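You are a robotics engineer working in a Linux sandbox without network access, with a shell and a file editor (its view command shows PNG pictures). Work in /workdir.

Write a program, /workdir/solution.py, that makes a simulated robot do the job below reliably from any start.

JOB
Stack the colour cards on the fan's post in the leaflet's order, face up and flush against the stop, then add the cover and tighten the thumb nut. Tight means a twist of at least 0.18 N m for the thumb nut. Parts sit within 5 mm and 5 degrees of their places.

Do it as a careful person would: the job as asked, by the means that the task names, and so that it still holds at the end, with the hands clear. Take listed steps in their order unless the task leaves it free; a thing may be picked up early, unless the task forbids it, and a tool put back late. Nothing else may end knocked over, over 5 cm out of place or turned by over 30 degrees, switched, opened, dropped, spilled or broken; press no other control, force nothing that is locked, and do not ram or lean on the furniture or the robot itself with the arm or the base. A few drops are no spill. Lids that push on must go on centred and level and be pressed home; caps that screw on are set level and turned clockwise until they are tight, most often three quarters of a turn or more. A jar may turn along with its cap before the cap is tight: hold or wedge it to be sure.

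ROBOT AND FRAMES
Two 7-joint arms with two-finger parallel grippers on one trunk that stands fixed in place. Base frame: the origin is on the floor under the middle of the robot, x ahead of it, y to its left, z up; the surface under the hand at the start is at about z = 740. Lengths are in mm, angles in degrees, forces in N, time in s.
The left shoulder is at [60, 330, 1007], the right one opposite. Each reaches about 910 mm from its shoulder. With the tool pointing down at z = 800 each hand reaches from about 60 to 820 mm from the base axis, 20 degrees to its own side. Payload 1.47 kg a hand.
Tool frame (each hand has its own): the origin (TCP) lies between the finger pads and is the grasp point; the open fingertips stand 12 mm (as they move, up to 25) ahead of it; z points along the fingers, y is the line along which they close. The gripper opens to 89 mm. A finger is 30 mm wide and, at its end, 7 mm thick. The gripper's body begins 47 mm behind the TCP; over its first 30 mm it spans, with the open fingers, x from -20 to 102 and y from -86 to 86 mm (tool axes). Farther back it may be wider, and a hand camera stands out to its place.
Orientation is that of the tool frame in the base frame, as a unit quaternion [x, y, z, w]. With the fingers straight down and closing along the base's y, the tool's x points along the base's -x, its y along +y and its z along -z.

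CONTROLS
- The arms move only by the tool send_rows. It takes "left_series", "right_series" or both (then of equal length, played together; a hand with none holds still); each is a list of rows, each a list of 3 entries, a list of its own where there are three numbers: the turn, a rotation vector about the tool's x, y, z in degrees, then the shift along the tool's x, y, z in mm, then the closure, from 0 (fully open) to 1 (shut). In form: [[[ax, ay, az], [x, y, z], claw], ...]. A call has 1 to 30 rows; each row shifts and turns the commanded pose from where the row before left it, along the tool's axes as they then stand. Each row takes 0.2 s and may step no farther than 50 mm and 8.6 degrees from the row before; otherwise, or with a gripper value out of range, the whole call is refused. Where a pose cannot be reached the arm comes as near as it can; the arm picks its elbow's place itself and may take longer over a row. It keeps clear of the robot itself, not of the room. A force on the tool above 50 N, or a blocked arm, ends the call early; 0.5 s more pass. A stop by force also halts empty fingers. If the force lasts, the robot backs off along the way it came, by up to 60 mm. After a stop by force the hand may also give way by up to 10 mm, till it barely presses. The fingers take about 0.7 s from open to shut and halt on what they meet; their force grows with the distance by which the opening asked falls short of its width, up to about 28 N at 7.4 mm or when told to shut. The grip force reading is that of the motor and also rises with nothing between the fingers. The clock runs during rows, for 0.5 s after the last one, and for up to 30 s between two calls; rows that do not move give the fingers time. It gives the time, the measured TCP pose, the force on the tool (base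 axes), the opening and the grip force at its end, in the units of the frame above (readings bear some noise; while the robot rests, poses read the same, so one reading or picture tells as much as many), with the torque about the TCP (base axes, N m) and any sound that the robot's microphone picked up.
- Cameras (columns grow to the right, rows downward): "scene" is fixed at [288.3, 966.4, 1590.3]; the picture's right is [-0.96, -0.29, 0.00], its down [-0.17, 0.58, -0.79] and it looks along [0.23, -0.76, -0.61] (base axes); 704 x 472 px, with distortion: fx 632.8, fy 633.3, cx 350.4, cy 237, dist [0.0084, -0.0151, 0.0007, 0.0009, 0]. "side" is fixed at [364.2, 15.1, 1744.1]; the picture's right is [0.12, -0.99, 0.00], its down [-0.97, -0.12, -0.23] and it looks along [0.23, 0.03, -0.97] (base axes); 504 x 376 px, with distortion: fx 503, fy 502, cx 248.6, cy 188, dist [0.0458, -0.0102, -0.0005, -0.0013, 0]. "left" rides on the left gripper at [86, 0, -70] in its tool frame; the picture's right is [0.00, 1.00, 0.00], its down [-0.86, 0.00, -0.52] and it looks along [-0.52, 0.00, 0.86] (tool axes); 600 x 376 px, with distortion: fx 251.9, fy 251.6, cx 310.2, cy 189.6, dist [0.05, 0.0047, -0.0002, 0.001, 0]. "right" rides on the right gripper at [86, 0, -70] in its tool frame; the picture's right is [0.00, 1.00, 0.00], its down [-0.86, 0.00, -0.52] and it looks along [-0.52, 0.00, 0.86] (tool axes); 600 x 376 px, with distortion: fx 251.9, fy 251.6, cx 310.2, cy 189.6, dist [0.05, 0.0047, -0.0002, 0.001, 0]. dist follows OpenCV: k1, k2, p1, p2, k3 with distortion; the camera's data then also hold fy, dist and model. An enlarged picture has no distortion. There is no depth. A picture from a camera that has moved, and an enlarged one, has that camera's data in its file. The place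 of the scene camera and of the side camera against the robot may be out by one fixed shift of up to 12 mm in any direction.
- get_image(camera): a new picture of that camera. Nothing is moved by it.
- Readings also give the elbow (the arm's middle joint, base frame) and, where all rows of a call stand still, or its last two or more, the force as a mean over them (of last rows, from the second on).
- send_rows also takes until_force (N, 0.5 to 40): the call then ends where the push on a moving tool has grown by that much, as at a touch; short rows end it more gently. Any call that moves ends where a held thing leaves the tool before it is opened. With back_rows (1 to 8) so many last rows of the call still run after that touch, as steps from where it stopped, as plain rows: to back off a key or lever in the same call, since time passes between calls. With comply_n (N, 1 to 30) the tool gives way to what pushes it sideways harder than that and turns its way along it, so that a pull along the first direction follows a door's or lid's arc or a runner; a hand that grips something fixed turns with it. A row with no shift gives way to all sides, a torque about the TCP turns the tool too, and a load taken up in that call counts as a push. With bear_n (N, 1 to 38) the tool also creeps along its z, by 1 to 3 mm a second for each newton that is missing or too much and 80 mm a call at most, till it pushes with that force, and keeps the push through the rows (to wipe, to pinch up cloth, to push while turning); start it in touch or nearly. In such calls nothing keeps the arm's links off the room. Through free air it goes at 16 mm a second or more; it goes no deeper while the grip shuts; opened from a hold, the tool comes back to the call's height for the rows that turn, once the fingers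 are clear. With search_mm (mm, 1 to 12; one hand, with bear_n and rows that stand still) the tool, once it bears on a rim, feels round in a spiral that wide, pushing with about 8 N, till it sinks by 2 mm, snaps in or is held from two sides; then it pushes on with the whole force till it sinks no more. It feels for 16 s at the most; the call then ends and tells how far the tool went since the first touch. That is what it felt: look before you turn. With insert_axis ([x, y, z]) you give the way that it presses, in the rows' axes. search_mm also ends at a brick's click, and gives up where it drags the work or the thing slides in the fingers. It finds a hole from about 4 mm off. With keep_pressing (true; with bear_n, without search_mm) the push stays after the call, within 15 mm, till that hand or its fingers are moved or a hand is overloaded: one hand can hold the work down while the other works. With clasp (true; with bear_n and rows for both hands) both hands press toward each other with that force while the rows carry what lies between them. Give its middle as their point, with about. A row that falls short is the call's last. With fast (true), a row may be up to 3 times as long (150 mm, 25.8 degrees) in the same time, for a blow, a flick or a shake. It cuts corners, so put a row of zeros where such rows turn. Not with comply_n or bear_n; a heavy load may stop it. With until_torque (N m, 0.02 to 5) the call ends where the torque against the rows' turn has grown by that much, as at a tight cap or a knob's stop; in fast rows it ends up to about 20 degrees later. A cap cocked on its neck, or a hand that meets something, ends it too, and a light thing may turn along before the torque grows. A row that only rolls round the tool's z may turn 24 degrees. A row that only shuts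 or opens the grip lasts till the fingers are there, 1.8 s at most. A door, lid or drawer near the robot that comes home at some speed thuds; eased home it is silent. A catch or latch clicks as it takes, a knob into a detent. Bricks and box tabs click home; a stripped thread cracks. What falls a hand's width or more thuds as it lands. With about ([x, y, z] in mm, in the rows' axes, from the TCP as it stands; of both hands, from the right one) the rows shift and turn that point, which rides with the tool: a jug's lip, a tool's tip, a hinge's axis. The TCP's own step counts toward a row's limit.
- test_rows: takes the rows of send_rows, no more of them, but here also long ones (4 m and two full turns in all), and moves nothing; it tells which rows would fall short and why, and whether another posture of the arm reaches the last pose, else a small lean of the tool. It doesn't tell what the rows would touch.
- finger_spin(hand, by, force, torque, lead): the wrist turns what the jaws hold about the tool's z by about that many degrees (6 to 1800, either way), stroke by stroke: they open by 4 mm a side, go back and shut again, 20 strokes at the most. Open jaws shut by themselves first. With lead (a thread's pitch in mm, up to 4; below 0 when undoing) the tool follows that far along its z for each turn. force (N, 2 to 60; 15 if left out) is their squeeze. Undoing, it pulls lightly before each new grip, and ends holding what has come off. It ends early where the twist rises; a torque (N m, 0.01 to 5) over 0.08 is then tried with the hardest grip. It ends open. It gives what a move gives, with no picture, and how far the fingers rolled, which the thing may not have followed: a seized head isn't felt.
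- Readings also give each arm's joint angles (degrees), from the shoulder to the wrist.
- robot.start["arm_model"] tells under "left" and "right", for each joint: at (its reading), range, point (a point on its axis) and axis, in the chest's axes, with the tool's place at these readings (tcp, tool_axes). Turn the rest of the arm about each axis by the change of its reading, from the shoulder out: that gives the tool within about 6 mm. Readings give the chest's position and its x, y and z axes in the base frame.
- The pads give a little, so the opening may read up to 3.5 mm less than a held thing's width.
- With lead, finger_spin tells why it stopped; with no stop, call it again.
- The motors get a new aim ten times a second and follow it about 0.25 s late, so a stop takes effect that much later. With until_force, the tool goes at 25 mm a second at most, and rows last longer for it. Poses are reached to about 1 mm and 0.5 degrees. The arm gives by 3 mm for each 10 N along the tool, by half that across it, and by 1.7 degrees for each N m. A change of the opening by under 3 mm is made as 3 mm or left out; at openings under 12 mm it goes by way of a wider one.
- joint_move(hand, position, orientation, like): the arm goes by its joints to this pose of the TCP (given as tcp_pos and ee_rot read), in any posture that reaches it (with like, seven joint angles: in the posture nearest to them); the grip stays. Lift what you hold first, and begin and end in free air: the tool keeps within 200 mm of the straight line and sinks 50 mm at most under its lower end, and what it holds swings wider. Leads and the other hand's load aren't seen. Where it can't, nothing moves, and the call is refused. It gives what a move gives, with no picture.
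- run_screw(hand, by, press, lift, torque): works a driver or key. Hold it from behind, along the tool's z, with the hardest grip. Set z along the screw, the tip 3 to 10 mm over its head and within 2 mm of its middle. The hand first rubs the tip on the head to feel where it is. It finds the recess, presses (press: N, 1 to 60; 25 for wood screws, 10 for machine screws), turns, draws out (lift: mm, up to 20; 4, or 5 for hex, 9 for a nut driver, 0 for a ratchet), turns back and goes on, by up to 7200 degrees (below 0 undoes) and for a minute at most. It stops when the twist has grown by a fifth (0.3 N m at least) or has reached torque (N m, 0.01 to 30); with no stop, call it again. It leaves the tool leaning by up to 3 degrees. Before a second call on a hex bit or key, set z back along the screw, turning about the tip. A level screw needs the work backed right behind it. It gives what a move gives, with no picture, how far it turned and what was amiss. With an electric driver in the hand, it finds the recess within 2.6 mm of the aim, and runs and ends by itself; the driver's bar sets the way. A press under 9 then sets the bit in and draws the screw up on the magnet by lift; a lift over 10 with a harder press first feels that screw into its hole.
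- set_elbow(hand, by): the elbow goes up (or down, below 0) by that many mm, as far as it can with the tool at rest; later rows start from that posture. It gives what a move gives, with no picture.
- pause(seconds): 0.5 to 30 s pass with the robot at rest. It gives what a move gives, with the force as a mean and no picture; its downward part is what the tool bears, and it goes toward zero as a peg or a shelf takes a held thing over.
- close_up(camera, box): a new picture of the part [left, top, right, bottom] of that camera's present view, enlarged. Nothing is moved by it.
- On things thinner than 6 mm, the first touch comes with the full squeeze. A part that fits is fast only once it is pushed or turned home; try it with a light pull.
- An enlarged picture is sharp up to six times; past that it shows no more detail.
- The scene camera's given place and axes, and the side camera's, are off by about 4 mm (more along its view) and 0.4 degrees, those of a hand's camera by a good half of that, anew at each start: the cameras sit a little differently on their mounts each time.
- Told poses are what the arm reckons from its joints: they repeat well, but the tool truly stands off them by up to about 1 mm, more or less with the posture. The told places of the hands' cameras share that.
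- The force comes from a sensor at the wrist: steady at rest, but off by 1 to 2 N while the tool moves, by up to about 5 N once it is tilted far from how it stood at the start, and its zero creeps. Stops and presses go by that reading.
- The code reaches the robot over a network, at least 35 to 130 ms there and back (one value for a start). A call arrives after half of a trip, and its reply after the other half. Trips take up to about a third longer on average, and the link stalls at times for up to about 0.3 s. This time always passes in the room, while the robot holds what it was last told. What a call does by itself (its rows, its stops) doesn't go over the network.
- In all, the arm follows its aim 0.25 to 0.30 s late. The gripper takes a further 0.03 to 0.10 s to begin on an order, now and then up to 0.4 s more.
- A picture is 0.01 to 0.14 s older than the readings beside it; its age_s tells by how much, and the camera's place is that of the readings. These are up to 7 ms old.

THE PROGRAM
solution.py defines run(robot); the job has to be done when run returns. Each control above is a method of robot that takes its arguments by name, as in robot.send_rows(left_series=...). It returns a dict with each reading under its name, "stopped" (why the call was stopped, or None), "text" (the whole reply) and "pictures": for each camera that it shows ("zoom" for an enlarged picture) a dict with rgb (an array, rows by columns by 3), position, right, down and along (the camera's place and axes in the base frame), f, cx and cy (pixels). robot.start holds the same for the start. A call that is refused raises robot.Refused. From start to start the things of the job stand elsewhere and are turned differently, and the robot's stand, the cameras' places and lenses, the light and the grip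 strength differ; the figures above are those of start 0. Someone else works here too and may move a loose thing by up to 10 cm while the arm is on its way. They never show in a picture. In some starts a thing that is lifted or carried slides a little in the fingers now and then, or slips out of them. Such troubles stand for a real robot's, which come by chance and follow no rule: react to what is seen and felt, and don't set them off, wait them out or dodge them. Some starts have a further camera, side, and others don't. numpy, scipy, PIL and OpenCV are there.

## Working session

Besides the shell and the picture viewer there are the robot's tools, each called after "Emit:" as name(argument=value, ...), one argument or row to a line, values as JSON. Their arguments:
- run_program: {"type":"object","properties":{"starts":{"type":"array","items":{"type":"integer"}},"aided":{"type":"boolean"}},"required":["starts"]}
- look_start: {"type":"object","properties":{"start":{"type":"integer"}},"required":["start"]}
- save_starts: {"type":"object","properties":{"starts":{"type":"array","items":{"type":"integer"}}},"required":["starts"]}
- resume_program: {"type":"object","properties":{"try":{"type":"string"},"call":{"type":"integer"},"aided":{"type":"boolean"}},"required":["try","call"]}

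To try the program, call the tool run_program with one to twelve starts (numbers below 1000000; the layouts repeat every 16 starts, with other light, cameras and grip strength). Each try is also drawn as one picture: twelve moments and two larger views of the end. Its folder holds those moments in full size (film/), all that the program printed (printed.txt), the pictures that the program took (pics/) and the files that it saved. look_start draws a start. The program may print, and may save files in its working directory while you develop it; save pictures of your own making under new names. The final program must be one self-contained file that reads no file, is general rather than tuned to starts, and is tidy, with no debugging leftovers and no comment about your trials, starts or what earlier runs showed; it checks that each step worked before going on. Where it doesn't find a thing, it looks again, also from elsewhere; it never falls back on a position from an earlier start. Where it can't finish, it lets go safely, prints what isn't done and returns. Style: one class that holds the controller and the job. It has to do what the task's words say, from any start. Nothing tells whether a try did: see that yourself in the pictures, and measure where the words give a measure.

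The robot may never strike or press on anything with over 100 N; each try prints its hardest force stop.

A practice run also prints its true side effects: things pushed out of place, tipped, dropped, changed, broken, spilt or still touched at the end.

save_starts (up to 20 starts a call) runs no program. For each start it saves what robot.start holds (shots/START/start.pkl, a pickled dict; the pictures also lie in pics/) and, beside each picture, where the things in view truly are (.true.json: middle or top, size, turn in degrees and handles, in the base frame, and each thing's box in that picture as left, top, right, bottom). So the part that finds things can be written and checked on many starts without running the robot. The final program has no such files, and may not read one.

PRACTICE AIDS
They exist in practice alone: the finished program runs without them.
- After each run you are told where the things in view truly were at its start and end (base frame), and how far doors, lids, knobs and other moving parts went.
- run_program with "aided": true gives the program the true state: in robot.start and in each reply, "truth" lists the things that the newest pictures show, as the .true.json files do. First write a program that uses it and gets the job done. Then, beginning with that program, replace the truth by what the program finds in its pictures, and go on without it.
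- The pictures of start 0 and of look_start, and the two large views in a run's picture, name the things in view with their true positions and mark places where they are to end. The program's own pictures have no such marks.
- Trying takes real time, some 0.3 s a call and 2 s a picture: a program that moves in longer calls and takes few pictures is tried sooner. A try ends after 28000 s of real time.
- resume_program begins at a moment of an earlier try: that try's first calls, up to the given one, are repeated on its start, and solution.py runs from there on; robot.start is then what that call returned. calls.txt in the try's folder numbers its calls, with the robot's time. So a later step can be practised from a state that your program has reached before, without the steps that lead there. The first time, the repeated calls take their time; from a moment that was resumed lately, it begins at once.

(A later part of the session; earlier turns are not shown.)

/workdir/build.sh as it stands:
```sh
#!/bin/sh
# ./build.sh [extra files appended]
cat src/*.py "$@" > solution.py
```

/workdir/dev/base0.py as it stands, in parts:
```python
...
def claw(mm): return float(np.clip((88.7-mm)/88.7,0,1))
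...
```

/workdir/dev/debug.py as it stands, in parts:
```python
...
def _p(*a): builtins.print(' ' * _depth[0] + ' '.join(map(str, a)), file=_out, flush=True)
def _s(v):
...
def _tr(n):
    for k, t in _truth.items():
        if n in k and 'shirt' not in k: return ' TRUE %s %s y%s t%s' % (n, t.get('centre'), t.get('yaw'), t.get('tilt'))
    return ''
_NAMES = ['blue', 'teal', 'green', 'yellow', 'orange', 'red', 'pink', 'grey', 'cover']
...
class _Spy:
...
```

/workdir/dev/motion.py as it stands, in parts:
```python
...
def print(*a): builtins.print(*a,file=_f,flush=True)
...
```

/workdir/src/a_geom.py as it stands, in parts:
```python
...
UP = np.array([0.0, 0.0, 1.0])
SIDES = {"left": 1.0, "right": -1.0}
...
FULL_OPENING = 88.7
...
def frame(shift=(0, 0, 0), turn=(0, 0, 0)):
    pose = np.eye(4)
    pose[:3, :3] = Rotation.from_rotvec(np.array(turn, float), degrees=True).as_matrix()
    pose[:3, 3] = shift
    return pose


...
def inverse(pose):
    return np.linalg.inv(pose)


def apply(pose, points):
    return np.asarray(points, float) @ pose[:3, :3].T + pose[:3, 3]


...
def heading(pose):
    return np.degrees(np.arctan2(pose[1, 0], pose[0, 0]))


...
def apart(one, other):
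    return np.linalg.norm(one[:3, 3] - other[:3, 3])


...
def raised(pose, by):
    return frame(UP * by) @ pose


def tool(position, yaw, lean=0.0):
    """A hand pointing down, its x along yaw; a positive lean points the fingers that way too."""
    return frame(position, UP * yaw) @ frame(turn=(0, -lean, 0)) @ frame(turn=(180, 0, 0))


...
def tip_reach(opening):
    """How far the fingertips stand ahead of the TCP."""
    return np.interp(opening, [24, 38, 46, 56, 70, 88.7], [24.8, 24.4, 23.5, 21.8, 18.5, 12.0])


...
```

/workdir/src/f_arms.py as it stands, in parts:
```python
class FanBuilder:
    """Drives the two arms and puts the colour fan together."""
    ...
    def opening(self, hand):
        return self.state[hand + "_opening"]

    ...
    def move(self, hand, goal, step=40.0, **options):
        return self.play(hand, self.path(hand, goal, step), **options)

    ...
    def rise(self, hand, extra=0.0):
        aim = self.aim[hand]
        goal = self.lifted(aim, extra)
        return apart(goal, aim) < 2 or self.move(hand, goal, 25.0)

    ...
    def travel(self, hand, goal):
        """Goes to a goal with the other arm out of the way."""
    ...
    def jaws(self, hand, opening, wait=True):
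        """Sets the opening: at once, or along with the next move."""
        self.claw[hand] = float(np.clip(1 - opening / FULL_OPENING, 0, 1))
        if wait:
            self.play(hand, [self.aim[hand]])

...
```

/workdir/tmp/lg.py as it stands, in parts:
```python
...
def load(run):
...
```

View /workdir/tmp/four.png

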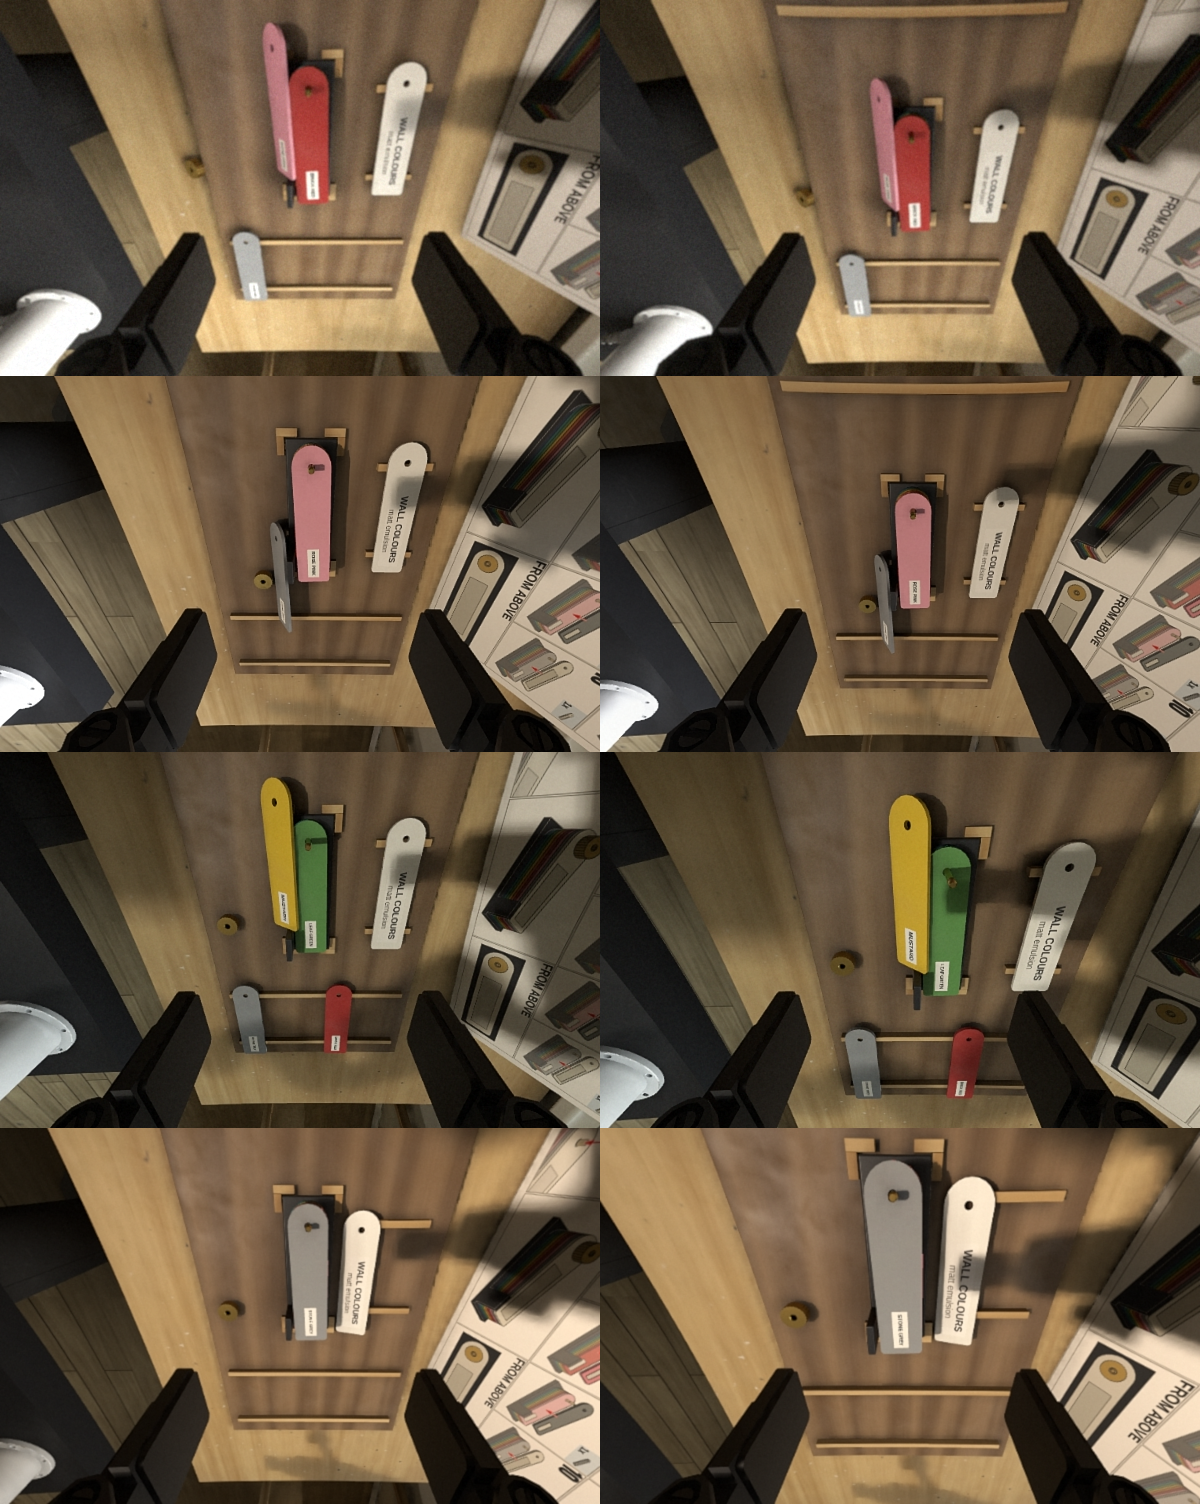

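```bash
cd /workdir; cat > tmp/go.py <<'E'
_x = abs(0)
import glob as _g
def _which(b):
    for s, k in ((35, 6), (36, 7), (42, 3), (47, 8)):
        sv = pickle.load(open('/workdir/runs/019_start%d/state_add_card_%d.pkl' % (s, k - 1), 'rb'))
        h = 'right' if s == 42 else 'left'
        if np.linalg.norm(b.pose(h)[:2, 3] - {35: (533.7, 1.9), 36: (629.7, 1.3), 42: (530.5, -98.1), 47: (630.2, 58.3)}[s]) < 8: return sv, k, h
def run(robot):
    spy = _Spy(robot); b = FanBuilder(spy)
    saved, k, hand = _which(b)
    for key, v in saved.items():
        if key not in ('aim', 'readings', 'claw', 'parked'): setattr(b, key, v)
    b.blocks = 0; b.stacked = k; b.parked = set(SIDES) - {hand}
    for h in SIDES: b.claw[h] = max(0.0, 1 - b.opening(h) / FULL_OPENING)
    try:
        GO(b, hand, b.cards[k]); _p('END t=%.0f calls=%d cpu=%.0f' % (b.state['time'], _calls[0], _time.process_time()))
    except Exception:
        _p(traceback.format_exc()); print(traceback.format_exc()[-600:])
E
cat > tmp/go2.py <<'E'
def show(b, hand, tag):
    b.robot.get_image(camera='scene')
    print(tag, _s(b.pose(hand)), b.state[hand + '_contact_force'], (b.state['stopped'] or '')[:40], _tr(_NAMES[b.stacked]), _tr('back'))
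def GO(b, hand, card):
    show(b, hand, 'start')
    t = [t for k, t in _truth.items() if _NAMES[b.stacked] in k and 'shirt' not in k][0]
    side = np.sign(apply(inverse(b.fan), t['centre'])[1])
    pose = frame(t['centre'], UP * (t['yaw'] + 180)) @ frame(turn=(-side * t['tilt'], 0, 0)) @ frame((60, 0, 0))
    edge = apply(pose, (-60, -side * 17, 2))
    yaw = heading(pose)
    goal = frame(edge, UP * yaw) @ tool((0, side * 6, tip_reach(0)), 0)
    b.jaws(hand, 0)
    b.travel(hand, raised(goal, 15))
    b.move(hand, raised(goal, -15), 2.0, until_force=3)
    show(b, hand, 'touch')
    for k in range(4):
        way = inverse(b.aim[hand])[:3, :3] @ frame(turn=UP * yaw)[:3, :3]
        rows = [[[0, 0, 0], (way @ (s * 2.5, side * 0.5, 0)).tolist(), 1.0] for s in [1] * 3 + [-1] * 6 + [1] * 3]
        r = b.robot.send_rows(**{hand + '_series': rows}, bear_n=6)
        b.state = r; b.aim[hand] = b.pose(hand)
        show(b, hand, 'rub')
    b.rise(hand)
    show(b, hand, 'end')
E
./build.sh dev/debug.py tmp/go.py tmp/go2.py
```

```text
(no output)
```

Emit:
resume_program(
  try="019_start35",
  call=263,
  aided=true,
)

```text
start 35: the program crashed; ended at 364 s after 0 calls; force stops 0; side effects: none; picture: runs/020_start35/film.png
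truly, at the start (base frame, mm): blue colour card middle [504.0, -205.0, 763.0], turned -90.0 degrees; teal colour card middle [576.0, 245.0, 763.0], turned -90.0 degrees; green colour card middle [648.0, -205.0, 763.0], turned -90.0 degrees; yellow colour card middle [432.0, 245.0, 763.0], turned -90.0 degrees; orange colour card middle [648.0, 245.0, 763.0], turned -90.0 degrees; red colour card middle [576.0, -205.0, 763.0], turned -90.0 degrees; pink colour card middle [504.0, 245.0, 763.0], turned -90.0 degrees; grey colour card middle [432.0, -205.0, 763.0], turned -90.0 degrees; fan cover middle [635.0, 20.0, 763.0], turned -90.0 degrees; thumb nut middle [379.0, -25.0, 750.0], turned -32.0 degrees; fan back middle [530.0, 20.0, 779.0], turned -90.0 degrees; colour fan board middle [540.0, 20.0, 750.0], turned -90.0 degrees
truly, at the end (base frame, mm): blue colour card middle [533.0, 19.0, 763.0], turned -88.0 degrees; teal colour card middle [532.0, 20.0, 767.0], turned -89.0 degrees; green colour card middle [533.0, 19.0, 771.0], turned -88.0 degrees; yellow colour card middle [532.0, 19.0, 775.0], turned -88.0 degrees; orange colour card middle [532.0, 20.0, 779.0], turned -89.0 degrees; red colour card middle [533.0, 20.0, 783.0], turned -88.0 degrees; pink colour card middle [499.0, 55.0, 770.0], turned -88.0 degrees; grey colour card middle [432.0, -205.0, 763.0], turned -90.0 degrees; fan cover middle [635.0, 20.0, 763.0], turned -90.0 degrees; thumb nut middle [379.0, -25.0, 750.0], turned -32.0 degrees; fan back middle [530.0, 20.0, 779.0], turned -90.0 degrees; colour fan board middle [540.0, 20.0, 750.0], turned -90.0 degrees; leaflet middle [857.0, 64.0, 873.0], turned -88.0 degrees
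Traceback (most recent call last):
  File "solution.py", line 1499, in run
    saved, k, hand = _which(b)
    ^^^^^^^^^^^^^^
TypeError: cannot unpack non-iterable NoneType object
```

```bash
cd /workdir; sed -n 258,268p runs/019_start35/calls.txt | cut -c1-200; sed -n 260,272p runs/019_start35/out.txt | cut -c1-200; echo; sed -n 286,295p runs/019_start36/calls.txt | cut -c1-120; echo; sed -n 168,177p runs/019_start42/calls.txt | cut -c1-120; echo; sed -n 288,297p runs/019_start47/calls.txt | cut -c1-120
```

```text
258 358.3 s send_rows
259 359.4 s pause
260 360.8 s send_rows
261 360.9 s get_image
262 362.3 s send_rows
263 363.9 s send_rows
264 363.9 s get_image
265 379.6 s send_rows
266 379.6 s get_image
267 394.3 s send_rows
268 395.1 s joint_move
   .fit_card -> fit<504.1 304.9 763.4 h90.2 t0.2> s1.00 [1. 1. 1. 1.] v1.00
  sight_card[left card<504.1 304.9 763.4 h90.2 t0.2>] -> True TRUE pink [504.0, 245.0, 763.0] y-90.0 t0
  take_card[left card<504.1 304.9 763.4 h90.2 t0.2> <-52.0 0.0 15.7 h0.0 t180.0>] -> <51.7 -0.0 15.4 h-0.2 t179.9>
  thread [left <51.7 -0.0 15.4 h-0.2 t179.9>] t=356
   ** DROP 6 at 7/7 <533.7 1.9 853.6 h91.8 t179.9> TRUE pink [499.0, 55.0, 770.0] y-88.0 t56
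   card_in_hand[left <51.7 -0.0 15.4 h-0.2 t179.9>] -> None
  thread -> False
  find_card [card<532.1 53.6 838.1 h92.0 t0.0>] t=362
   #63 left
    .stray_cards_in -> [<436.5 -135.4 772.6 h89.9 t1.8> <634.0 81.7 764.6 h90.5 t0.1> <530.6 80.1 782.7 h92.0 t0.0>]
   spot_card[pic [534.17  43.59] card<532.1 53.6 838.1 h92.0 t0.0>] -> False TRUE pink [499.0, 55.0, 770.0] y-88.0 t56
   #64 left
    .stray_cards_in -> [<437.8 -131.4 774.0 h89.2 t3.7> <635.5 81.6 763.8 h90.3 t0.1> <531.3 79.4 781.0 h92.3 t0.0>]

286 393.9 s send_rows
287 394.0 s get_image
288 395.2 s send_rows
289 398.1 s send_rows
290 398.9 s joint_move
291 401.6 s send_rows
292 401.7 s get_image
293 416.3 s send_rows
294 416.4 s get_image
295 430.7 s send_rows

168 245.4 s send_rows
169 245.4 s get_image
170 246.4 s send_rows
171 249.2 s send_rows
172 250.0 s joint_move
173 253.6 s send_rows
174 253.6 s get_image
175 270.3 s send_rows
176 270.3 s get_image
177 271.9 s send_rows

288 371.4 s send_rows
289 372.8 s send_rows
290 374.1 s send_rows
291 374.2 s get_image
292 375.1 s send_rows
293 377.3 s send_rows
294 377.3 s get_image
295 391.8 s send_rows
296 391.8 s get_image
297 393.4 s send_rows
```

```bash
cd /workdir; python3 - <<'E'
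s=open('tmp/go.py').read()
a=s.index("def _which"); b=s.index("def run")
s=s[:a]+'''_CASES = {363.9: ('019_start35', 6), 401.6: ('019_start36', 7), 253.6: ('019_start42', 3), 377.3: ('019_start47', 8)}
def _which(b):
    name, k = _CASES[min(_CASES, key=lambda t: abs(t - b.state['time']))]
    sv = pickle.load(open('/workdir/runs/%s/state_add_card_%d.pkl' % (name, k - 1), 'rb'))
    return sv, k, min(SIDES, key=lambda h: apart(b.pose(h), sv['fan']))
'''+s[b:]
open('tmp/go.py','w').write(s)
E
./build.sh dev/debug.py tmp/go.py tmp/go2.py
```

```text
(no output)
```

Emit:
resume_program(
  try="019_start35",
  call=263,
  aided=true,
)

```text
start 35: the program ran to its end; ended at 385 s after 16 calls; force stops 0; side effects: none; picture: runs/021_start35/film.png
truly, at the start (base frame, mm): blue colour card middle [504.0, -205.0, 763.0], turned -90.0 degrees; teal colour card middle [576.0, 245.0, 763.0], turned -90.0 degrees; green colour card middle [648.0, -205.0, 763.0], turned -90.0 degrees; yellow colour card middle [432.0, 245.0, 763.0], turned -90.0 degrees; orange colour card middle [648.0, 245.0, 763.0], turned -90.0 degrees; red colour card middle [576.0, -205.0, 763.0], turned -90.0 degrees; pink colour card middle [504.0, 245.0, 763.0], turned -90.0 degrees; grey colour card middle [432.0, -205.0, 763.0], turned -90.0 degrees; fan cover middle [635.0, 20.0, 763.0], turned -90.0 degrees; thumb nut middle [379.0, -25.0, 750.0], turned -32.0 degrees; fan back middle [530.0, 20.0, 779.0], turned -90.0 degrees; colour fan board middle [540.0, 20.0, 750.0], turned -90.0 degrees
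truly, at the end (base frame, mm): blue colour card middle [533.0, 19.0, 763.0], turned -88.0 degrees; teal colour card middle [533.0, 20.0, 767.0], turned -89.0 degrees; green colour card middle [533.0, 19.0, 771.0], turned -88.0 degrees; yellow colour card middle [533.0, 19.0, 775.0], turned -88.0 degrees; orange colour card middle [533.0, 20.0, 779.0], turned -88.0 degrees; red colour card middle [535.0, 20.0, 783.0], turned -87.0 degrees; pink colour card middle [491.0, 55.0, 760.0], turned -90.0 degrees; grey colour card middle [432.0, -205.0, 763.0], turned -90.0 degrees; fan cover middle [635.0, 20.0, 763.0], turned -90.0 degrees; thumb nut middle [379.0, -25.0, 750.0], turned -32.0 degrees; fan back middle [531.0, 20.0, 779.0], turned -90.0 degrees; colour fan board middle [540.0, 20.0, 750.0], turned -90.0 degrees; leaflet middle [857.0, 64.0, 873.0], turned -88.0 degrees
start <533.8 43.4 990.1 h90.0 t179.7> [0.1, 0.1, 0.4]   TRUE pink [499.0, 55.0, 770.0] y-88.0 t56  TRUE back [530.0, 20.0, 779.0] y-90.0 t0
touch <500.4 54.6 806.6 h91.9 t179.8> [0.3, 0.0, 0.3] stopped in row 12 (left hand): the force  TRUE pink [499.0, 55.0, 770.0] y-88.0 t55  TRUE back [531.0, 20.0, 779.0] y-90.0 t0
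rub <494.5 54.6 794.0 h91.9 t179.8> [0.4, -0.1, 0.7]   TRUE pink [492.0, 55.0, 760.0] y-89.0 t19  TRUE back [531.0, 20.0, 779.0] y-90.0 t0
rub <488.6 52.2 786.9 h91.6 t179.7> [-0.3, -1.9, 3.9]   TRUE pink [492.0, 55.0, 760.0] y-89.0 t16  TRUE back [531.0, 20.0, 779.0] y-90.0 t0
rub <481.6 51.8 785.1 h91.6 t179.7> [-1.0, -2.1, 3.8]   TRUE pink [492.0, 55.0, 760.0] y-89.0 t18  TRUE back [531.0, 20.0, 779.0] y-90.0 t0
rub <476.0 52.9 783.3 h91.6 t179.8> [-0.6, -2.0, 3.0]   TRUE pink [492.0, 55.0, 760.0] y-90.0 t17  TRUE back [531.0, 20.0, 779.0] y-90.0 t0
end <476.5 53.7 852.6 h92.3 t179.7> [0.2, 0.0, 0.5]   TRUE pink [491.0, 55.0, 760.0] y-90.0 t17  TRUE back [531.0, 20.0, 779.0] y-90.0 t0
```

```bash
cd /workdir; cat > tmp/go2.py <<'E'
def show(b, hand, tag):
    b.robot.get_image(camera='scene')
    print(tag, _s(b.pose(hand)), b.state[hand + '_contact_force'], (b.state['stopped'] or '')[:20], _tr(_NAMES[b.stacked]))
def true_pose(b):
    t = [t for k, t in _truth.items() if _NAMES[b.stacked] in k and 'shirt' not in k][0]
    side = np.sign(apply(inverse(b.fan), t['centre'])[1])
    return side, frame(t['centre'], UP * (t['yaw'] + 180)) @ frame(turn=(-side * t['tilt'], 0, 0)) @ frame((60, 0, 0))
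def GO(b, hand, card):
    show(b, hand, 'start')
    side, pose = true_pose(b)
    edge = apply(pose, (-60, -side * 17, 2))
    yaw = heading(pose)
    goal = frame(edge, UP * yaw) @ tool((0, side * 6, tip_reach(0)), 0)
    b.jaws(hand, 0)
    b.travel(hand, raised(goal, 15))
    b.move(hand, raised(goal, -15), 2.0, until_force=3)
    show(b, hand, 'touch')
    for k in range(4):
        way = inverse(b.aim[hand])[:3, :3] @ frame(turn=UP * yaw)[:3, :3]
        rows = [[[0, 0, 0], (way @ (0, side * 0.6, 0)).tolist(), 1.0]] * 12
        r = b.robot.send_rows(**{hand + '_series': rows}, bear_n=8)
        b.state = r; b.aim[hand] = b.pose(hand)
        show(b, hand, 'drag')
    b.rise(hand)
    show(b, hand, 'end')
    side, pose = true_pose(b)
    goal = pose @ tool((-60, side * 4, 2 + tip_reach(0)), 0)
    b.travel(hand, raised(goal, 15))
    b.move(hand, raised(goal, -15), 2.0, until_force=3)
    show(b, hand, 'touch')
    for k in range(3):
        way = inverse(b.aim[hand])[:3, :3] @ frame(turn=UP * yaw)[:3, :3]
        rows = [[[0, 0, 0], (way @ (0, side * 0.6, 0)).tolist(), 1.0]] * 12
        r = b.robot.send_rows(**{hand + '_series': rows}, bear_n=8)
        b.state = r; b.aim[hand] = b.pose(hand)
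        show(b, hand, 'drag')
    b.rise(hand)
    show(b, hand, 'end')
E
./build.sh dev/debug.py tmp/go.py tmp/go2.py
```

```text
(no output)
```

Emit:
resume_program(
  try="019_start35",
  call=263,
  aided=true,
)

```text
start 35: the program ran to its end; ended at 406 s after 34 calls; force stops 0; side effects: none; picture: runs/022_start35/film.png
truly, at the start (base frame, mm): blue colour card middle [504.0, -205.0, 763.0], turned -90.0 degrees; teal colour card middle [576.0, 245.0, 763.0], turned -90.0 degrees; green colour card middle [648.0, -205.0, 763.0], turned -90.0 degrees; yellow colour card middle [432.0, 245.0, 763.0], turned -90.0 degrees; orange colour card middle [648.0, 245.0, 763.0], turned -90.0 degrees; red colour card middle [576.0, -205.0, 763.0], turned -90.0 degrees; pink colour card middle [504.0, 245.0, 763.0], turned -90.0 degrees; grey colour card middle [432.0, -205.0, 763.0], turned -90.0 degrees; fan cover middle [635.0, 20.0, 763.0], turned -90.0 degrees; thumb nut middle [379.0, -25.0, 750.0], turned -32.0 degrees; fan back middle [530.0, 20.0, 779.0], turned -90.0 degrees; colour fan board middle [540.0, 20.0, 750.0], turned -90.0 degrees
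truly, at the end (base frame, mm): blue colour card middle [533.0, 19.0, 763.0], turned -88.0 degrees; teal colour card middle [532.0, 20.0, 767.0], turned -89.0 degrees; green colour card middle [533.0, 19.0, 771.0], turned -88.0 degrees; yellow colour card middle [533.0, 19.0, 775.0], turned -88.0 degrees; orange colour card middle [533.0, 20.0, 779.0], turned -89.0 degrees; red colour card middle [534.0, 20.0, 783.0], turned -88.0 degrees; pink colour card middle [491.0, 57.0, 760.0], turned -90.0 degrees; grey colour card middle [432.0, -205.0, 763.0], turned -90.0 degrees; fan cover middle [635.0, 20.0, 763.0], turned -90.0 degrees; thumb nut middle [379.0, -25.0, 750.0], turned -32.0 degrees; fan back middle [531.0, 20.0, 779.0], turned -90.0 degrees; colour fan board middle [540.0, 20.0, 750.0], turned -90.0 degrees; leaflet middle [857.0, 64.0, 873.0], turned -88.0 degrees
start <533.8 43.4 990.1 h90.0 t179.7> [0.1, 0.1, 0.4]   TRUE pink [499.0, 55.0, 770.0] y-88.0 t56
touch <500.6 54.8 806.7 h91.9 t179.7> [-0.2, -0.2, 0.4] stopped in row 12 (l  TRUE pink [499.0, 55.0, 770.0] y-88.0 t55
drag <497.9 53.6 803.6 h92.2 t179.2> [4.2, 0.0, 7.3]   TRUE pink [499.0, 55.0, 769.0] y-88.0 t53
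drag <489.1 54.2 788.0 h92.1 t179.4> [0.8, 1.5, 7.6]   TRUE pink [492.0, 55.0, 760.0] y-89.0 t19
drag <481.4 53.4 785.0 h92.2 t179.6> [1.6, 1.3, 7.6]   TRUE pink [492.0, 55.0, 760.0] y-89.0 t17
drag <473.5 53.4 782.5 h92.1 t179.7> [1.7, 0.5, 6.3]   TRUE pink [491.0, 55.0, 760.0] y-89.0 t17
end <471.7 53.5 850.9 h92.1 t179.8> [0.5, 0.1, 0.4]   TRUE pink [491.0, 55.0, 760.0] y-89.0 t16
touch <479.6 55.0 784.5 h90.8 t163.9> [0.1, -0.1, 1.0] stopped in row 10 (l  TRUE pink [491.0, 55.0, 760.0] y-89.0 t16
drag <477.1 53.8 783.4 h91.1 t163.5> [1.2, 1.8, 9.7]   TRUE pink [491.0, 54.0, 760.0] y-89.0 t17
drag <469.3 53.7 781.0 h91.0 t163.6> [1.3, -0.4, 7.8]   TRUE pink [491.0, 54.0, 760.0] y-89.0 t17
drag <459.8 53.2 778.4 h91.0 t163.8> [-1.2, 0.1, 7.5]   TRUE pink [483.0, 54.0, 769.0] y-90.0 t53
end <459.4 53.8 849.2 h90.9 t164.0> [0.0, -0.3, 1.2]   TRUE pink [491.0, 57.0, 760.0] y-90.0 t17
```

```bash
cd /workdir; cat tmp/elb.py; python3 - <<'E'
import json,glob,numpy as np,pickle
np.set_printoptions(precision=0,suppress=True,linewidth=200)
for r in sorted(glob.glob('runs/019_*')):
    L=[json.loads(l) for l in open(r+'/elbows.txt')]
    for k in (5,6):
        J=np.array([l[k] for l in L]); print(r[-7:],k,J.min(0),J.max(0))
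s=pickle.load(open(glob.glob('shots/*/start.pkl')[0],'rb'))
print([j['range'] for j in s['arm_model']['left']['joints']] if 'joints' in s['arm_model']['left'] else s['arm_model']['left'])
E
```

```text
import json,sys,glob,numpy as np
for run in sys.argv[1:]:
    R=[json.loads(l) for l in open(run+'/elbows.txt')]
    out=run[-11:]
    for k,h in ((3,'L'),(4,'R')):
        E=np.array([r[k] for r in R]); J=np.array([r[k+2] for r in R]); s=1 if h=='L' else -1
        out+=' | %s xmin %.0f yout %.0f zmin %.0f j1 %.0f j3 %.0f j5 %.0f j6min %.0f'%(h,E[:,0].min(),(s*E[:,1]).max(),E[:,2].min(),abs(J[:,0]).max(),abs(J[:,2]).max(),abs(J[:,4]).max(),J[:,5].min())
    print(out)
start32 5 [ -20.  -27.  -46.   54.  -34.   30. -168.] [ 61.  60.  47. 137.  17.  85. 131.]
start32 6 [ -22.  -15.  -31.   63.  -58.   31. -102.] [ 31.  48.  31. 135.   5.  81. 109.]
start35 5 [ -20.  -26.  -41.   80.  -17.   28. -139.] [ 61.  38.  28. 148.  10.  85. 154.]
start35 6 [  -8.  -24.  -39.   58.  -59.   30. -147.] [ 64.  39.  29. 144.   3.  88. 115.]
start36 5 [ -33.  -52. -129.   54.  -41.   34. -166.] [175.  59.  42. 131.   5.  86. 156.]
start36 6 [ -29.  -20.  -53.   50.  -58.   35. -147.] [ 80.  62.  35. 132.   7.  84. 110.]
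start37 5 [ -35.  -50.  -43.   46.  -32.   28. -171.] [ 80.  63.  42. 128.  10.  96. 140.]
start37 6 [ -13.  -12.  -12.   42.  -55.   38. -109.] [ 37.  65.  29. 131.  12.  77. 118.]
start38 5 [ -57.  -40.  -46.   98.  -58.   25. -176.] [ 84.  37.  68. 159.  10.  90. 146.]
start38 6 [ -4. -13.  -9.  94. -55.  26. -90.] [ 38.  37.  33. 150.  32.  69. 113.]
start39 5 [ -20.  -14.   -7.   51.  -63.   30. -167.] [ 33.  61.  42. 132.   6.  85. 139.]
start39 6 [ -20.  -40.  -45.   48.  -27.   34. -156.] [ 76.  66.  23. 130.  11.  84. 102.]
start42 5 [ -3. -14.  -3.  80. -61.  29. -95.] [ 34.  41.  26. 141.   7.  89. 140.]
start42 6 [ -47.  -42.  -40.   89. -109.   16. -159.] [ 75.  38.  73. 149.   5.  94.  92.]
start43 5 [  -5.  -13.  -12.   81.  -62.    5. -105.] [ 40.  42.  37. 141.   7.  89. 139.]
start43 6 [ -18.  -33.  -44.   82.  -22.   27. -158.] [ 79.  45.  33. 149.  16.  88. 176.]
start46 5 [ -28.  -16.  -91.   53.  -52.    8. -163.] [ 87.  59.  68. 131. 150.  91. 127.]
start46 6 [ -28.  -20.  -20.   41.  -58.   34. -155.] [ 38.  70.  34. 132.  13.  81. 109.]
start47 5 [ -32.  -27.  -35.   44.  -21.   28. -158.] [ 35.  65.  36. 129.  10.  84. 129.]
start47 6 [ -14.  -20.  -49.   43.  -56.   36. -119.] [ 55.  64.  25. 132.  12.  88. 112.]
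{'at': [39.61, -14.23, -13.99, 120.58, -3.56, 73.27, -152.92], 'range': [[-175.0, 175.0], [-116.0, 118.0], [-175.0, 175.0], [-3.0, 181.0], [-175.0, 175.0], [-95.0, 178.0], [-175.0, 175.0]], 'point': [[60.0, 330.0, 0.0], [60.0, 330.0, 0.0], [4.5, 375.9, 284.0], [50.7, 354.2, 296.5], [364.8, 199.2, 272.0], [364.8, 199.2, 272.0], [432.5, 164.6, 175.0]], 'axis': [[0.0, 0.0, -1.0], [0.6375, 0.7704, 0.0], [0.1894, -0.1567, -0.9693], [0.438, 0.897, -0.0594], [-0.8529, 0.4356, 0.2879], [0.4548, 0.8906, 0.0001], [-0.0001, -0.0001, 1.0]], 'slides': [False, False, False, False, False, False, False], 'tcp': [432.5, 164.6, 25.2], 'tool_axes': [[-1.0, -0.0004, -0.0001], [-0.0004, 1.0, 0.0001], [0.0001, 0.0001, -1.0]]}
```

```bash
cd /workdir; python3 - <<'E'
import json,glob,numpy as np,pickle
np.set_printoptions(precision=0,suppress=True,linewidth=200)
L=[json.loads(l) for l in open('runs/019_start36/elbows.txt')]
for l in L[290:]:
    if l[1]!='get_image' and abs(l[5][0])>60: print(l[0],l[1],l[2],np.array(l[3]),np.array(l[5]))
E
```

```text
(no output)
```

```bash
cd /workdir; python3 - <<'E'
import json,glob,numpy as np,pickle
np.set_printoptions(precision=0,suppress=True,linewidth=200)
L=[json.loads(l) for l in open('runs/019_start36/elbows.txt')]
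for l in L[-62:]:
    print(l[0],l[1],l[2],np.array(l[3]),np.array(l[5]))
E
```

```text
267 send_rows 370.4 [ 283.  245. 1185.] [ 18.  44.  14.  79. -11.  59. 126.]
268 send_rows 372.4 [ 286.  244. 1180.] [ 18.  44.  14.  79. -11.  58. 126.]
269 send_rows 373.5 [ 286.  244. 1180.] [ 18.  44.  14.  80. -11.  56. 125.]
270 send_rows 374.9 [ 286.  244. 1180.] [ 18.  44.  14.  80. -11.  56. 125.]
271 send_rows 376.1 [ 276.  247. 1194.] [ 18.  41.  14.  78. -10.  61. 125.]
273 send_rows 379.1 [  51.  329. 1305.] [ -9. -12.  -0. 130.   0.  62.  80.]
274 pause 380.2 [  52.  329. 1305.] [ -9. -12.  -0. 130.  -0.  62.  80.]
275 pause 381.3 [  52.  329. 1305.] [ -9. -12.  -0. 130.  -0.  62.  80.]
276 joint_move 382.2 [  54.  324. 1305.] [-15. -12.   5. 130.   1.  61.  79.]
277 send_rows 384.1 [  54.  324. 1305.] [-15. -11.   5. 130.   1.  62.  79.]
279 send_rows 385.3 [  55.  324. 1305.] [-15. -11.   5. 130.   1.  62.  79.]
281 send_rows 386.5 [  55.  324. 1305.] [-15. -11.   5. 130.   1.  62.  79.]
282 send_rows 388.3 [  55.  324. 1305.] [-15. -11.   5. 130.   1.  62.  79.]
283 send_rows 389.4 [  55.  324. 1305.] [-15. -11.   5. 130.   1.  62.  79.]
284 send_rows 390.6 [  55.  324. 1305.] [-15. -11.   5. 130.   1.  62.  79.]
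285 send_rows 392.4 [  54.  324. 1305.] [-15. -11.   5. 130.   1.  62.  79.]
286 send_rows 393.9 [  55.  324. 1305.] [-15. -11.   5. 130.   1.  62.  79.]
288 send_rows 395.2 [  55.  324. 1305.] [-15. -11.   5. 130.   1.  62.  79.]
289 send_rows 398.1 [  55.  324. 1305.] [-15. -11.   5. 130.   1.  62.  79.]
290 joint_move 398.9 [  55.  324. 1305.] [-15. -11.   5. 130.   1.  62.  79.]
291 send_rows 401.6 [ 262.  258. 1213.] [ 15.  36.  19.  64. -12.  81. 123.]
293 send_rows 416.3 [ 246.  281. 1234.] [ 10.  30.  19.  73. -10.  78. 118.]
295 send_rows 430.7 [  53.  325. 1305.] [-14. -12.   3. 130.   1.  61.  79.]
296 joint_move 431.6 [  54.  325. 1305.] [-14. -12.   3. 130.   1.  61.  80.]
297 send_rows 434.6 [  53.  325. 1305.] [-14. -12.   3. 130.   1.  61.  80.]
298 pause 435.7 [  53.  325. 1305.] [-14. -12.   3. 130.   1.  61.  80.]
300 send_rows 450.2 [  53.  325. 1305.] [-14. -12.   3. 130.   1.  61.  80.]
301 joint_move 451.1 [  53.  325. 1305.] [-14. -12.   3. 130.   1.  61.  80.]
302 send_rows 453.5 [ 203.  334. 1268.] [-5. 19. 10. 89. -3. 72. 95.]
304 send_rows 470.6 [ 131.  300. 1294.] [ 10.   5.  20. 107.  -2.  68. 120.]
306 send_rows 490.8 [ 278.  282. 1204.] [  4.  40.  39.  63. -24.  84. -52.]
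308 send_rows 505.6 [ 263.  312. 1224.] [ -5.  35.  42.  73. -23.  80. -55.]
310 send_rows 522.1 [  56.  304. 1304.] [-33. -13.  22. 131.   5.  61.  76.]
311 joint_move 523.3 [  54.  323. 1305.] [-15. -12.   5. 130.   1.  61.  79.]
312 send_rows 528.5 [  54.  323. 1305.] [-16. -12.   6. 130.   1.  61.  79.]
314 send_rows 546.3 [  54.  323. 1305.] [-16. -12.   6. 130.   1.  61.  79.]
315 joint_move 547.2 [  54.  323. 1305.] [-16. -12.   6. 130.   1.  61.  79.]
316 send_rows 552.2 [ 205.  339. 1267.] [ -9.  19.  14.  89.  -5.  73. -84.]
318 send_rows 566.7 [ 132.  301. 1294.] [  5.   5.  24. 108.  -2.  68. -59.]
320 send_rows 579.6 [ 258.  250. 1214.] [19. 36. 11. 70. -7. 75. 30.]
322 send_rows 590.2 [ 243.  270. 1234.] [15. 30. 11. 79. -6. 72. 26.]
324 send_rows 602.3 [  51.  336. 1304.] [ -2. -12.  -7. 131.  -2.  61.  82.]
325 joint_move 603.4 [  54.  323. 1305.] [-16. -12.   5. 130.   1.  61.  79.]
326 send_rows 606.4 [  54.  323. 1305.] [-16. -12.   5. 130.   1.  61.  79.]
328 send_rows 618.1 [  54.  323. 1305.] [-16. -12.   5. 130.   1.  61.  79.]
329 joint_move 618.9 [  54.  323. 1305.] [-16. -12.   5. 130.   1.  61.  79.]
330 send_rows 621.8 [ 209.  339. 1264.] [-8. 20. 13. 94. -5. 66.  6.]
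332 send_rows 634.6 [ 141.  300. 1292.] [  7.   7.  23. 112.  -3.  61.  31.]
334 send_rows 646.9 [  53.  324. 1305.] [-14. -12.   4. 131.   1.  61.  79.]
335 joint_move 647.8 [  53.  324. 1305.] [-14. -12.   4. 131.   1.  61.  79.]
336 send_rows 650.0 [  53.  324. 1305.] [-14. -12.   4. 131.   1.  61.  79.]
338 send_rows 666.9 [  54.  324. 1305.] [-14. -12.   4. 130.   1.  61.  79.]
339 pause 668.0 [  53.  324. 1305.] [-14. -12.   4. 131.   1.  61.  79.]
340 joint_move 668.9 [  53.  324. 1305.] [-14. -12.   4. 130.   1.  61.  79.]
341 send_rows 671.1 [ 204.  334. 1267.] [ -5.  19.  10.  83.  -3.  79. 156.]
343 send_rows 689.1 [  53.  324. 1305.] [-14. -12.   4. 131.   1.  61.  80.]
344 joint_move 690.0 [  53.  324. 1305.] [-14. -12.   4. 131.   1.  61.  80.]
345 send_rows 693.8 [  53.  324. 1305.] [-14. -12.   4. 131.   1.  61.  80.]
347 send_rows 710.9 [  53.  324. 1305.] [-14. -12.   4. 131.   1.  61.  80.]
349 send_rows 714.4 [  53.  324. 1305.] [-14. -12.   4. 131.   1.  61.  80.]
350 pause 715.5 [  53.  324. 1305.] [-14. -12.   4. 131.   1.  61.  80.]
351 joint_move 716.3 [  53.  324. 1305.] [-14. -12.   4. 131.   1.  61.  80.]
```

```bash
cd /workdir; python3 - <<'E'
import json,glob,numpy as np,pickle
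np.set_printoptions(precision=0,suppress=True,linewidth=200)
for r,k,j in (('36',5,0),('46',5,4)):
    L=[json.loads(l) for l in open('runs/019_start%s/elbows.txt'%r)]
    i=int(np.argmax([abs(l[k][j]) for l in L]))
    for l in L[max(0,i-6):i+6]:
        print(l[0],l[1],l[2],np.array(l[k-2]),np.array(l[k]))
    print()
E
head -40 runs/019_start36/out.txt | cut -c1-220
```

```text
4 set_elbow 4.8 [ 193.  449. 1245.] [ 121.  -34.  -98.   97.  -35.   80. -152.]
5 send_rows 7.6 [ 193.  449. 1245.] [ 121.  -34.  -98.   97.  -35.   80. -152.]
6 joint_move 9.6 [ 193.  449. 1245.] [ 121.  -34.  -98.   97.  -35.   80. -152.]
7 set_elbow 10.9 [ 170.  369. 1281.] [ 140.  -15. -129.   98.  -12.   72. -166.]
8 send_rows 17.6 [ 302.  328. 1180.] [ 170.  -48. -125.   81.  -40.   71.  115.]
9 send_rows 18.8 [ 311.  312. 1166.] [ 175.  -51. -127.   77.  -41.   72.  142.]
11 send_rows 21.1 [ 245.  328. 1240.] [ 166.  -34. -113.   89.  -31.   78.  145.]
13 send_rows 24.7 [ 149.  383. 1286.] [119. -17. -93. 110. -18.  70. 122.]
14 pause 25.8 [ 149.  383. 1286.] [119. -17. -93. 110. -18.  70. 122.]
16 send_rows 29.6 [ 312.  318. 1165.] [ 173.  -52. -127.   76.  -41.   72.  137.]
17 pause 30.7 [ 312.  318. 1164.] [ 173.  -52. -127.   76.  -41.   72.  137.]

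385 send_rows 524.4 [ 292.  337. 1193.] [ -13.   46.   61.  110.  -49.   55. -118.]
386 send_rows 526.2 [ 299.  334. 1184.] [ -12.   48.   58.  110.  -52.   53. -116.]
387 send_rows 527.5 [ 299.  334. 1184.] [ -12.   48.   58.  110.  -52.   53. -117.]
388 send_rows 528.9 [ 272.  346. 1215.] [ -17.   41.   68.  109.  -44.   61. -121.]
389 set_elbow 530.3 [ 205.  274. 1261.] [  11.   22.   32.  111.  -15.   50. -139.]
390 send_rows 535.8 [ 196.  286. 1268.] [   9.   19.   25.  121.  147.    8. -162.]
391 send_rows 537.0 [ 211.  254. 1252.] [  24.   24.    8.  122.  150.   17. -163.]
392 send_rows 539.3 [ 206.  230. 1246.] [  35.   26.   -3.  122.  148.   21. -157.]
393 send_rows 540.5 [ 206.  230. 1246.] [  35.   26.   -3.  122.  148.   21. -157.]
394 send_rows 541.8 [ 172.  256. 1273.] [  33.   17.    1.  123.  138.   12. -146.]
395 send_rows 548.2 [ 126.  102. 1187.] [ 87.  52. -91.  90.  52.  91.  86.]
399 set_elbow 555.6 [ 149.  220. 1269.] [ 66.  20. -45.  94.  15.  72. 108.]

prepare [] t=0
 find_fan [] t=0
  #0 right
  #1 left
  #2 scene
   #3 left
   .best_fit -> fit<629.3 61.5 761.0 h90.0 t0.0> s0.39 [0.6 0.  0.  0. ] v1.00
  measure_fan[[left right] 8] -> False fan<618.1 67.7 761.0 h91.4 t0.0> TRUE back [630.0, 20.0, 779.0] y-90.0 t0
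  #4 left
  #5 left
   #6 left
   .best_fit -> fit<629.4 83.4 761.0 h90.0 t0.0> s0.80 [0.87 0.66 0.   0.  ] v1.00
  measure_fan[[left right] 8] -> True fan<629.4 83.4 761.0 h90.0 t0.0> TRUE back [630.0, 20.0, 779.0] y-90.0 t0
 find_fan -> None fan<629.4 83.4 761.0 h90.0 t0.0> TRUE back [630.0, 20.0, 779.0] y-90.0 t0
 #7 right
 .find_sheet -> fit<835.6 31.0 742.5 h-92.7 t61.5> s0.87 [0.87 0.96 0.   0.  ] v0.95
 #8 right
 .find_sheet -> fit<835.5 31.3 742.6 h-92.8 t61.4> s0.83 [0.79 1.   0.   0.  ] v0.95
 find_cards [[[-0.02 -0.08  0.09] [-0.12 -0.06  0.1 ] [-0.09  0.09  0.1 ] [0.06 0.24 0.14] [0.2  0.23 0.12] [0.28 0.17 0.08] [0.1  0.04 0.17] [-0.01 -0.    0.13] [0.01 0.02 0.18]]] t=44
  #9 right
  .cards_in -> [<744.8 -148.3 759.8 h90.3 t0.1> <530.0 -148.4 760.4 h89.8 t0.1> <673.2 -148.4 759.9 h90.1 t0.0> <601.6 -148.5 760.2 h90.0 t0.1>]
  #10 left
  .fit_card -> fit<747.0 -143.2 762.8 h89.8 t0.0> s1.00 [1. 1. 1. 1.] v1.00
  .fit_card -> fit<529.8 -143.7 761.0 h89.9 t0.0> s0.97 [1.   1.   0.64 1.  ] v1.00
  .fit_card -> fit<675.4 -147.8 759.5 h89.8 t0.1> s1.00 [1. 1. 1. 1.] v1.00
  .fit_card -> fit<601.8 -147.7 759.6 h90.2 t0.1> s0.96 [0.99 1.   1.   0.83] v1.00
  .cards_in -> [<734.2 82.6 765.3 h89.6 t0.1> <675.5 -147.1 760.1 h89.7 t0.1> <747.2 -143.1 763.0 h89.6 t0.0> <530.5 -142.5 762.4 h89.7 t0.0> <602.6 -142.9 762.8 h89.9 t0.1>]
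  #11 left
  .fit_card -> fit<745.7 -141.6 762.7 h89.8 t0.0> s0.96 [0.97 0.96 0.82 1.  ] v1.00
  .fit_card -> fit<529.7 -142.1 761.9 h89.9 t0.0> s0.94 [0.99 1.   0.36 1.  ] v1.00
  .fit_card -> fit<674.4 -145.1 760.4 h89.8 t0.0> s0.96 [1.   0.96 0.64 1.  ] v1.00
  .fit_card -> fit<601.7 -142.2 762.2 h89.9 t0.0> s0.98 [1.   0.92 1.   1.  ] v1.00
  .fit_card -> fit<733.0 84.3 764.1 h90.0 t0.1> s1.00 [1. 1. 1. 1.] v1.00
  .cards_in -> [<531.1 308.3 763.3 h89.7 t0.0> <747.5 307.9 763.4 h89.8 t0.0> <603.3 308.3 764.2 h89.8 t0.0> <675.4 308.0 763.4 h89.8 t0.0> <733.6 83.5 763.3 h89.7 t0.0>]
  .pair_up -> [[3 8 0 5 6 2 7 1 4] 0.00939]
 find_cards -> None (603,-143) (675,308) (747,-143) (531,308) (748,308) (675,-147) (603,308) (531,-143) (734,84)
 calibrate [left] t=62
  #12 left
  .cards_in -> [<529.0 303.2 764.3 h89.8 t0.1> <601.0 303.0 763.7 h89.7 t0.1>]
  #13 left
```

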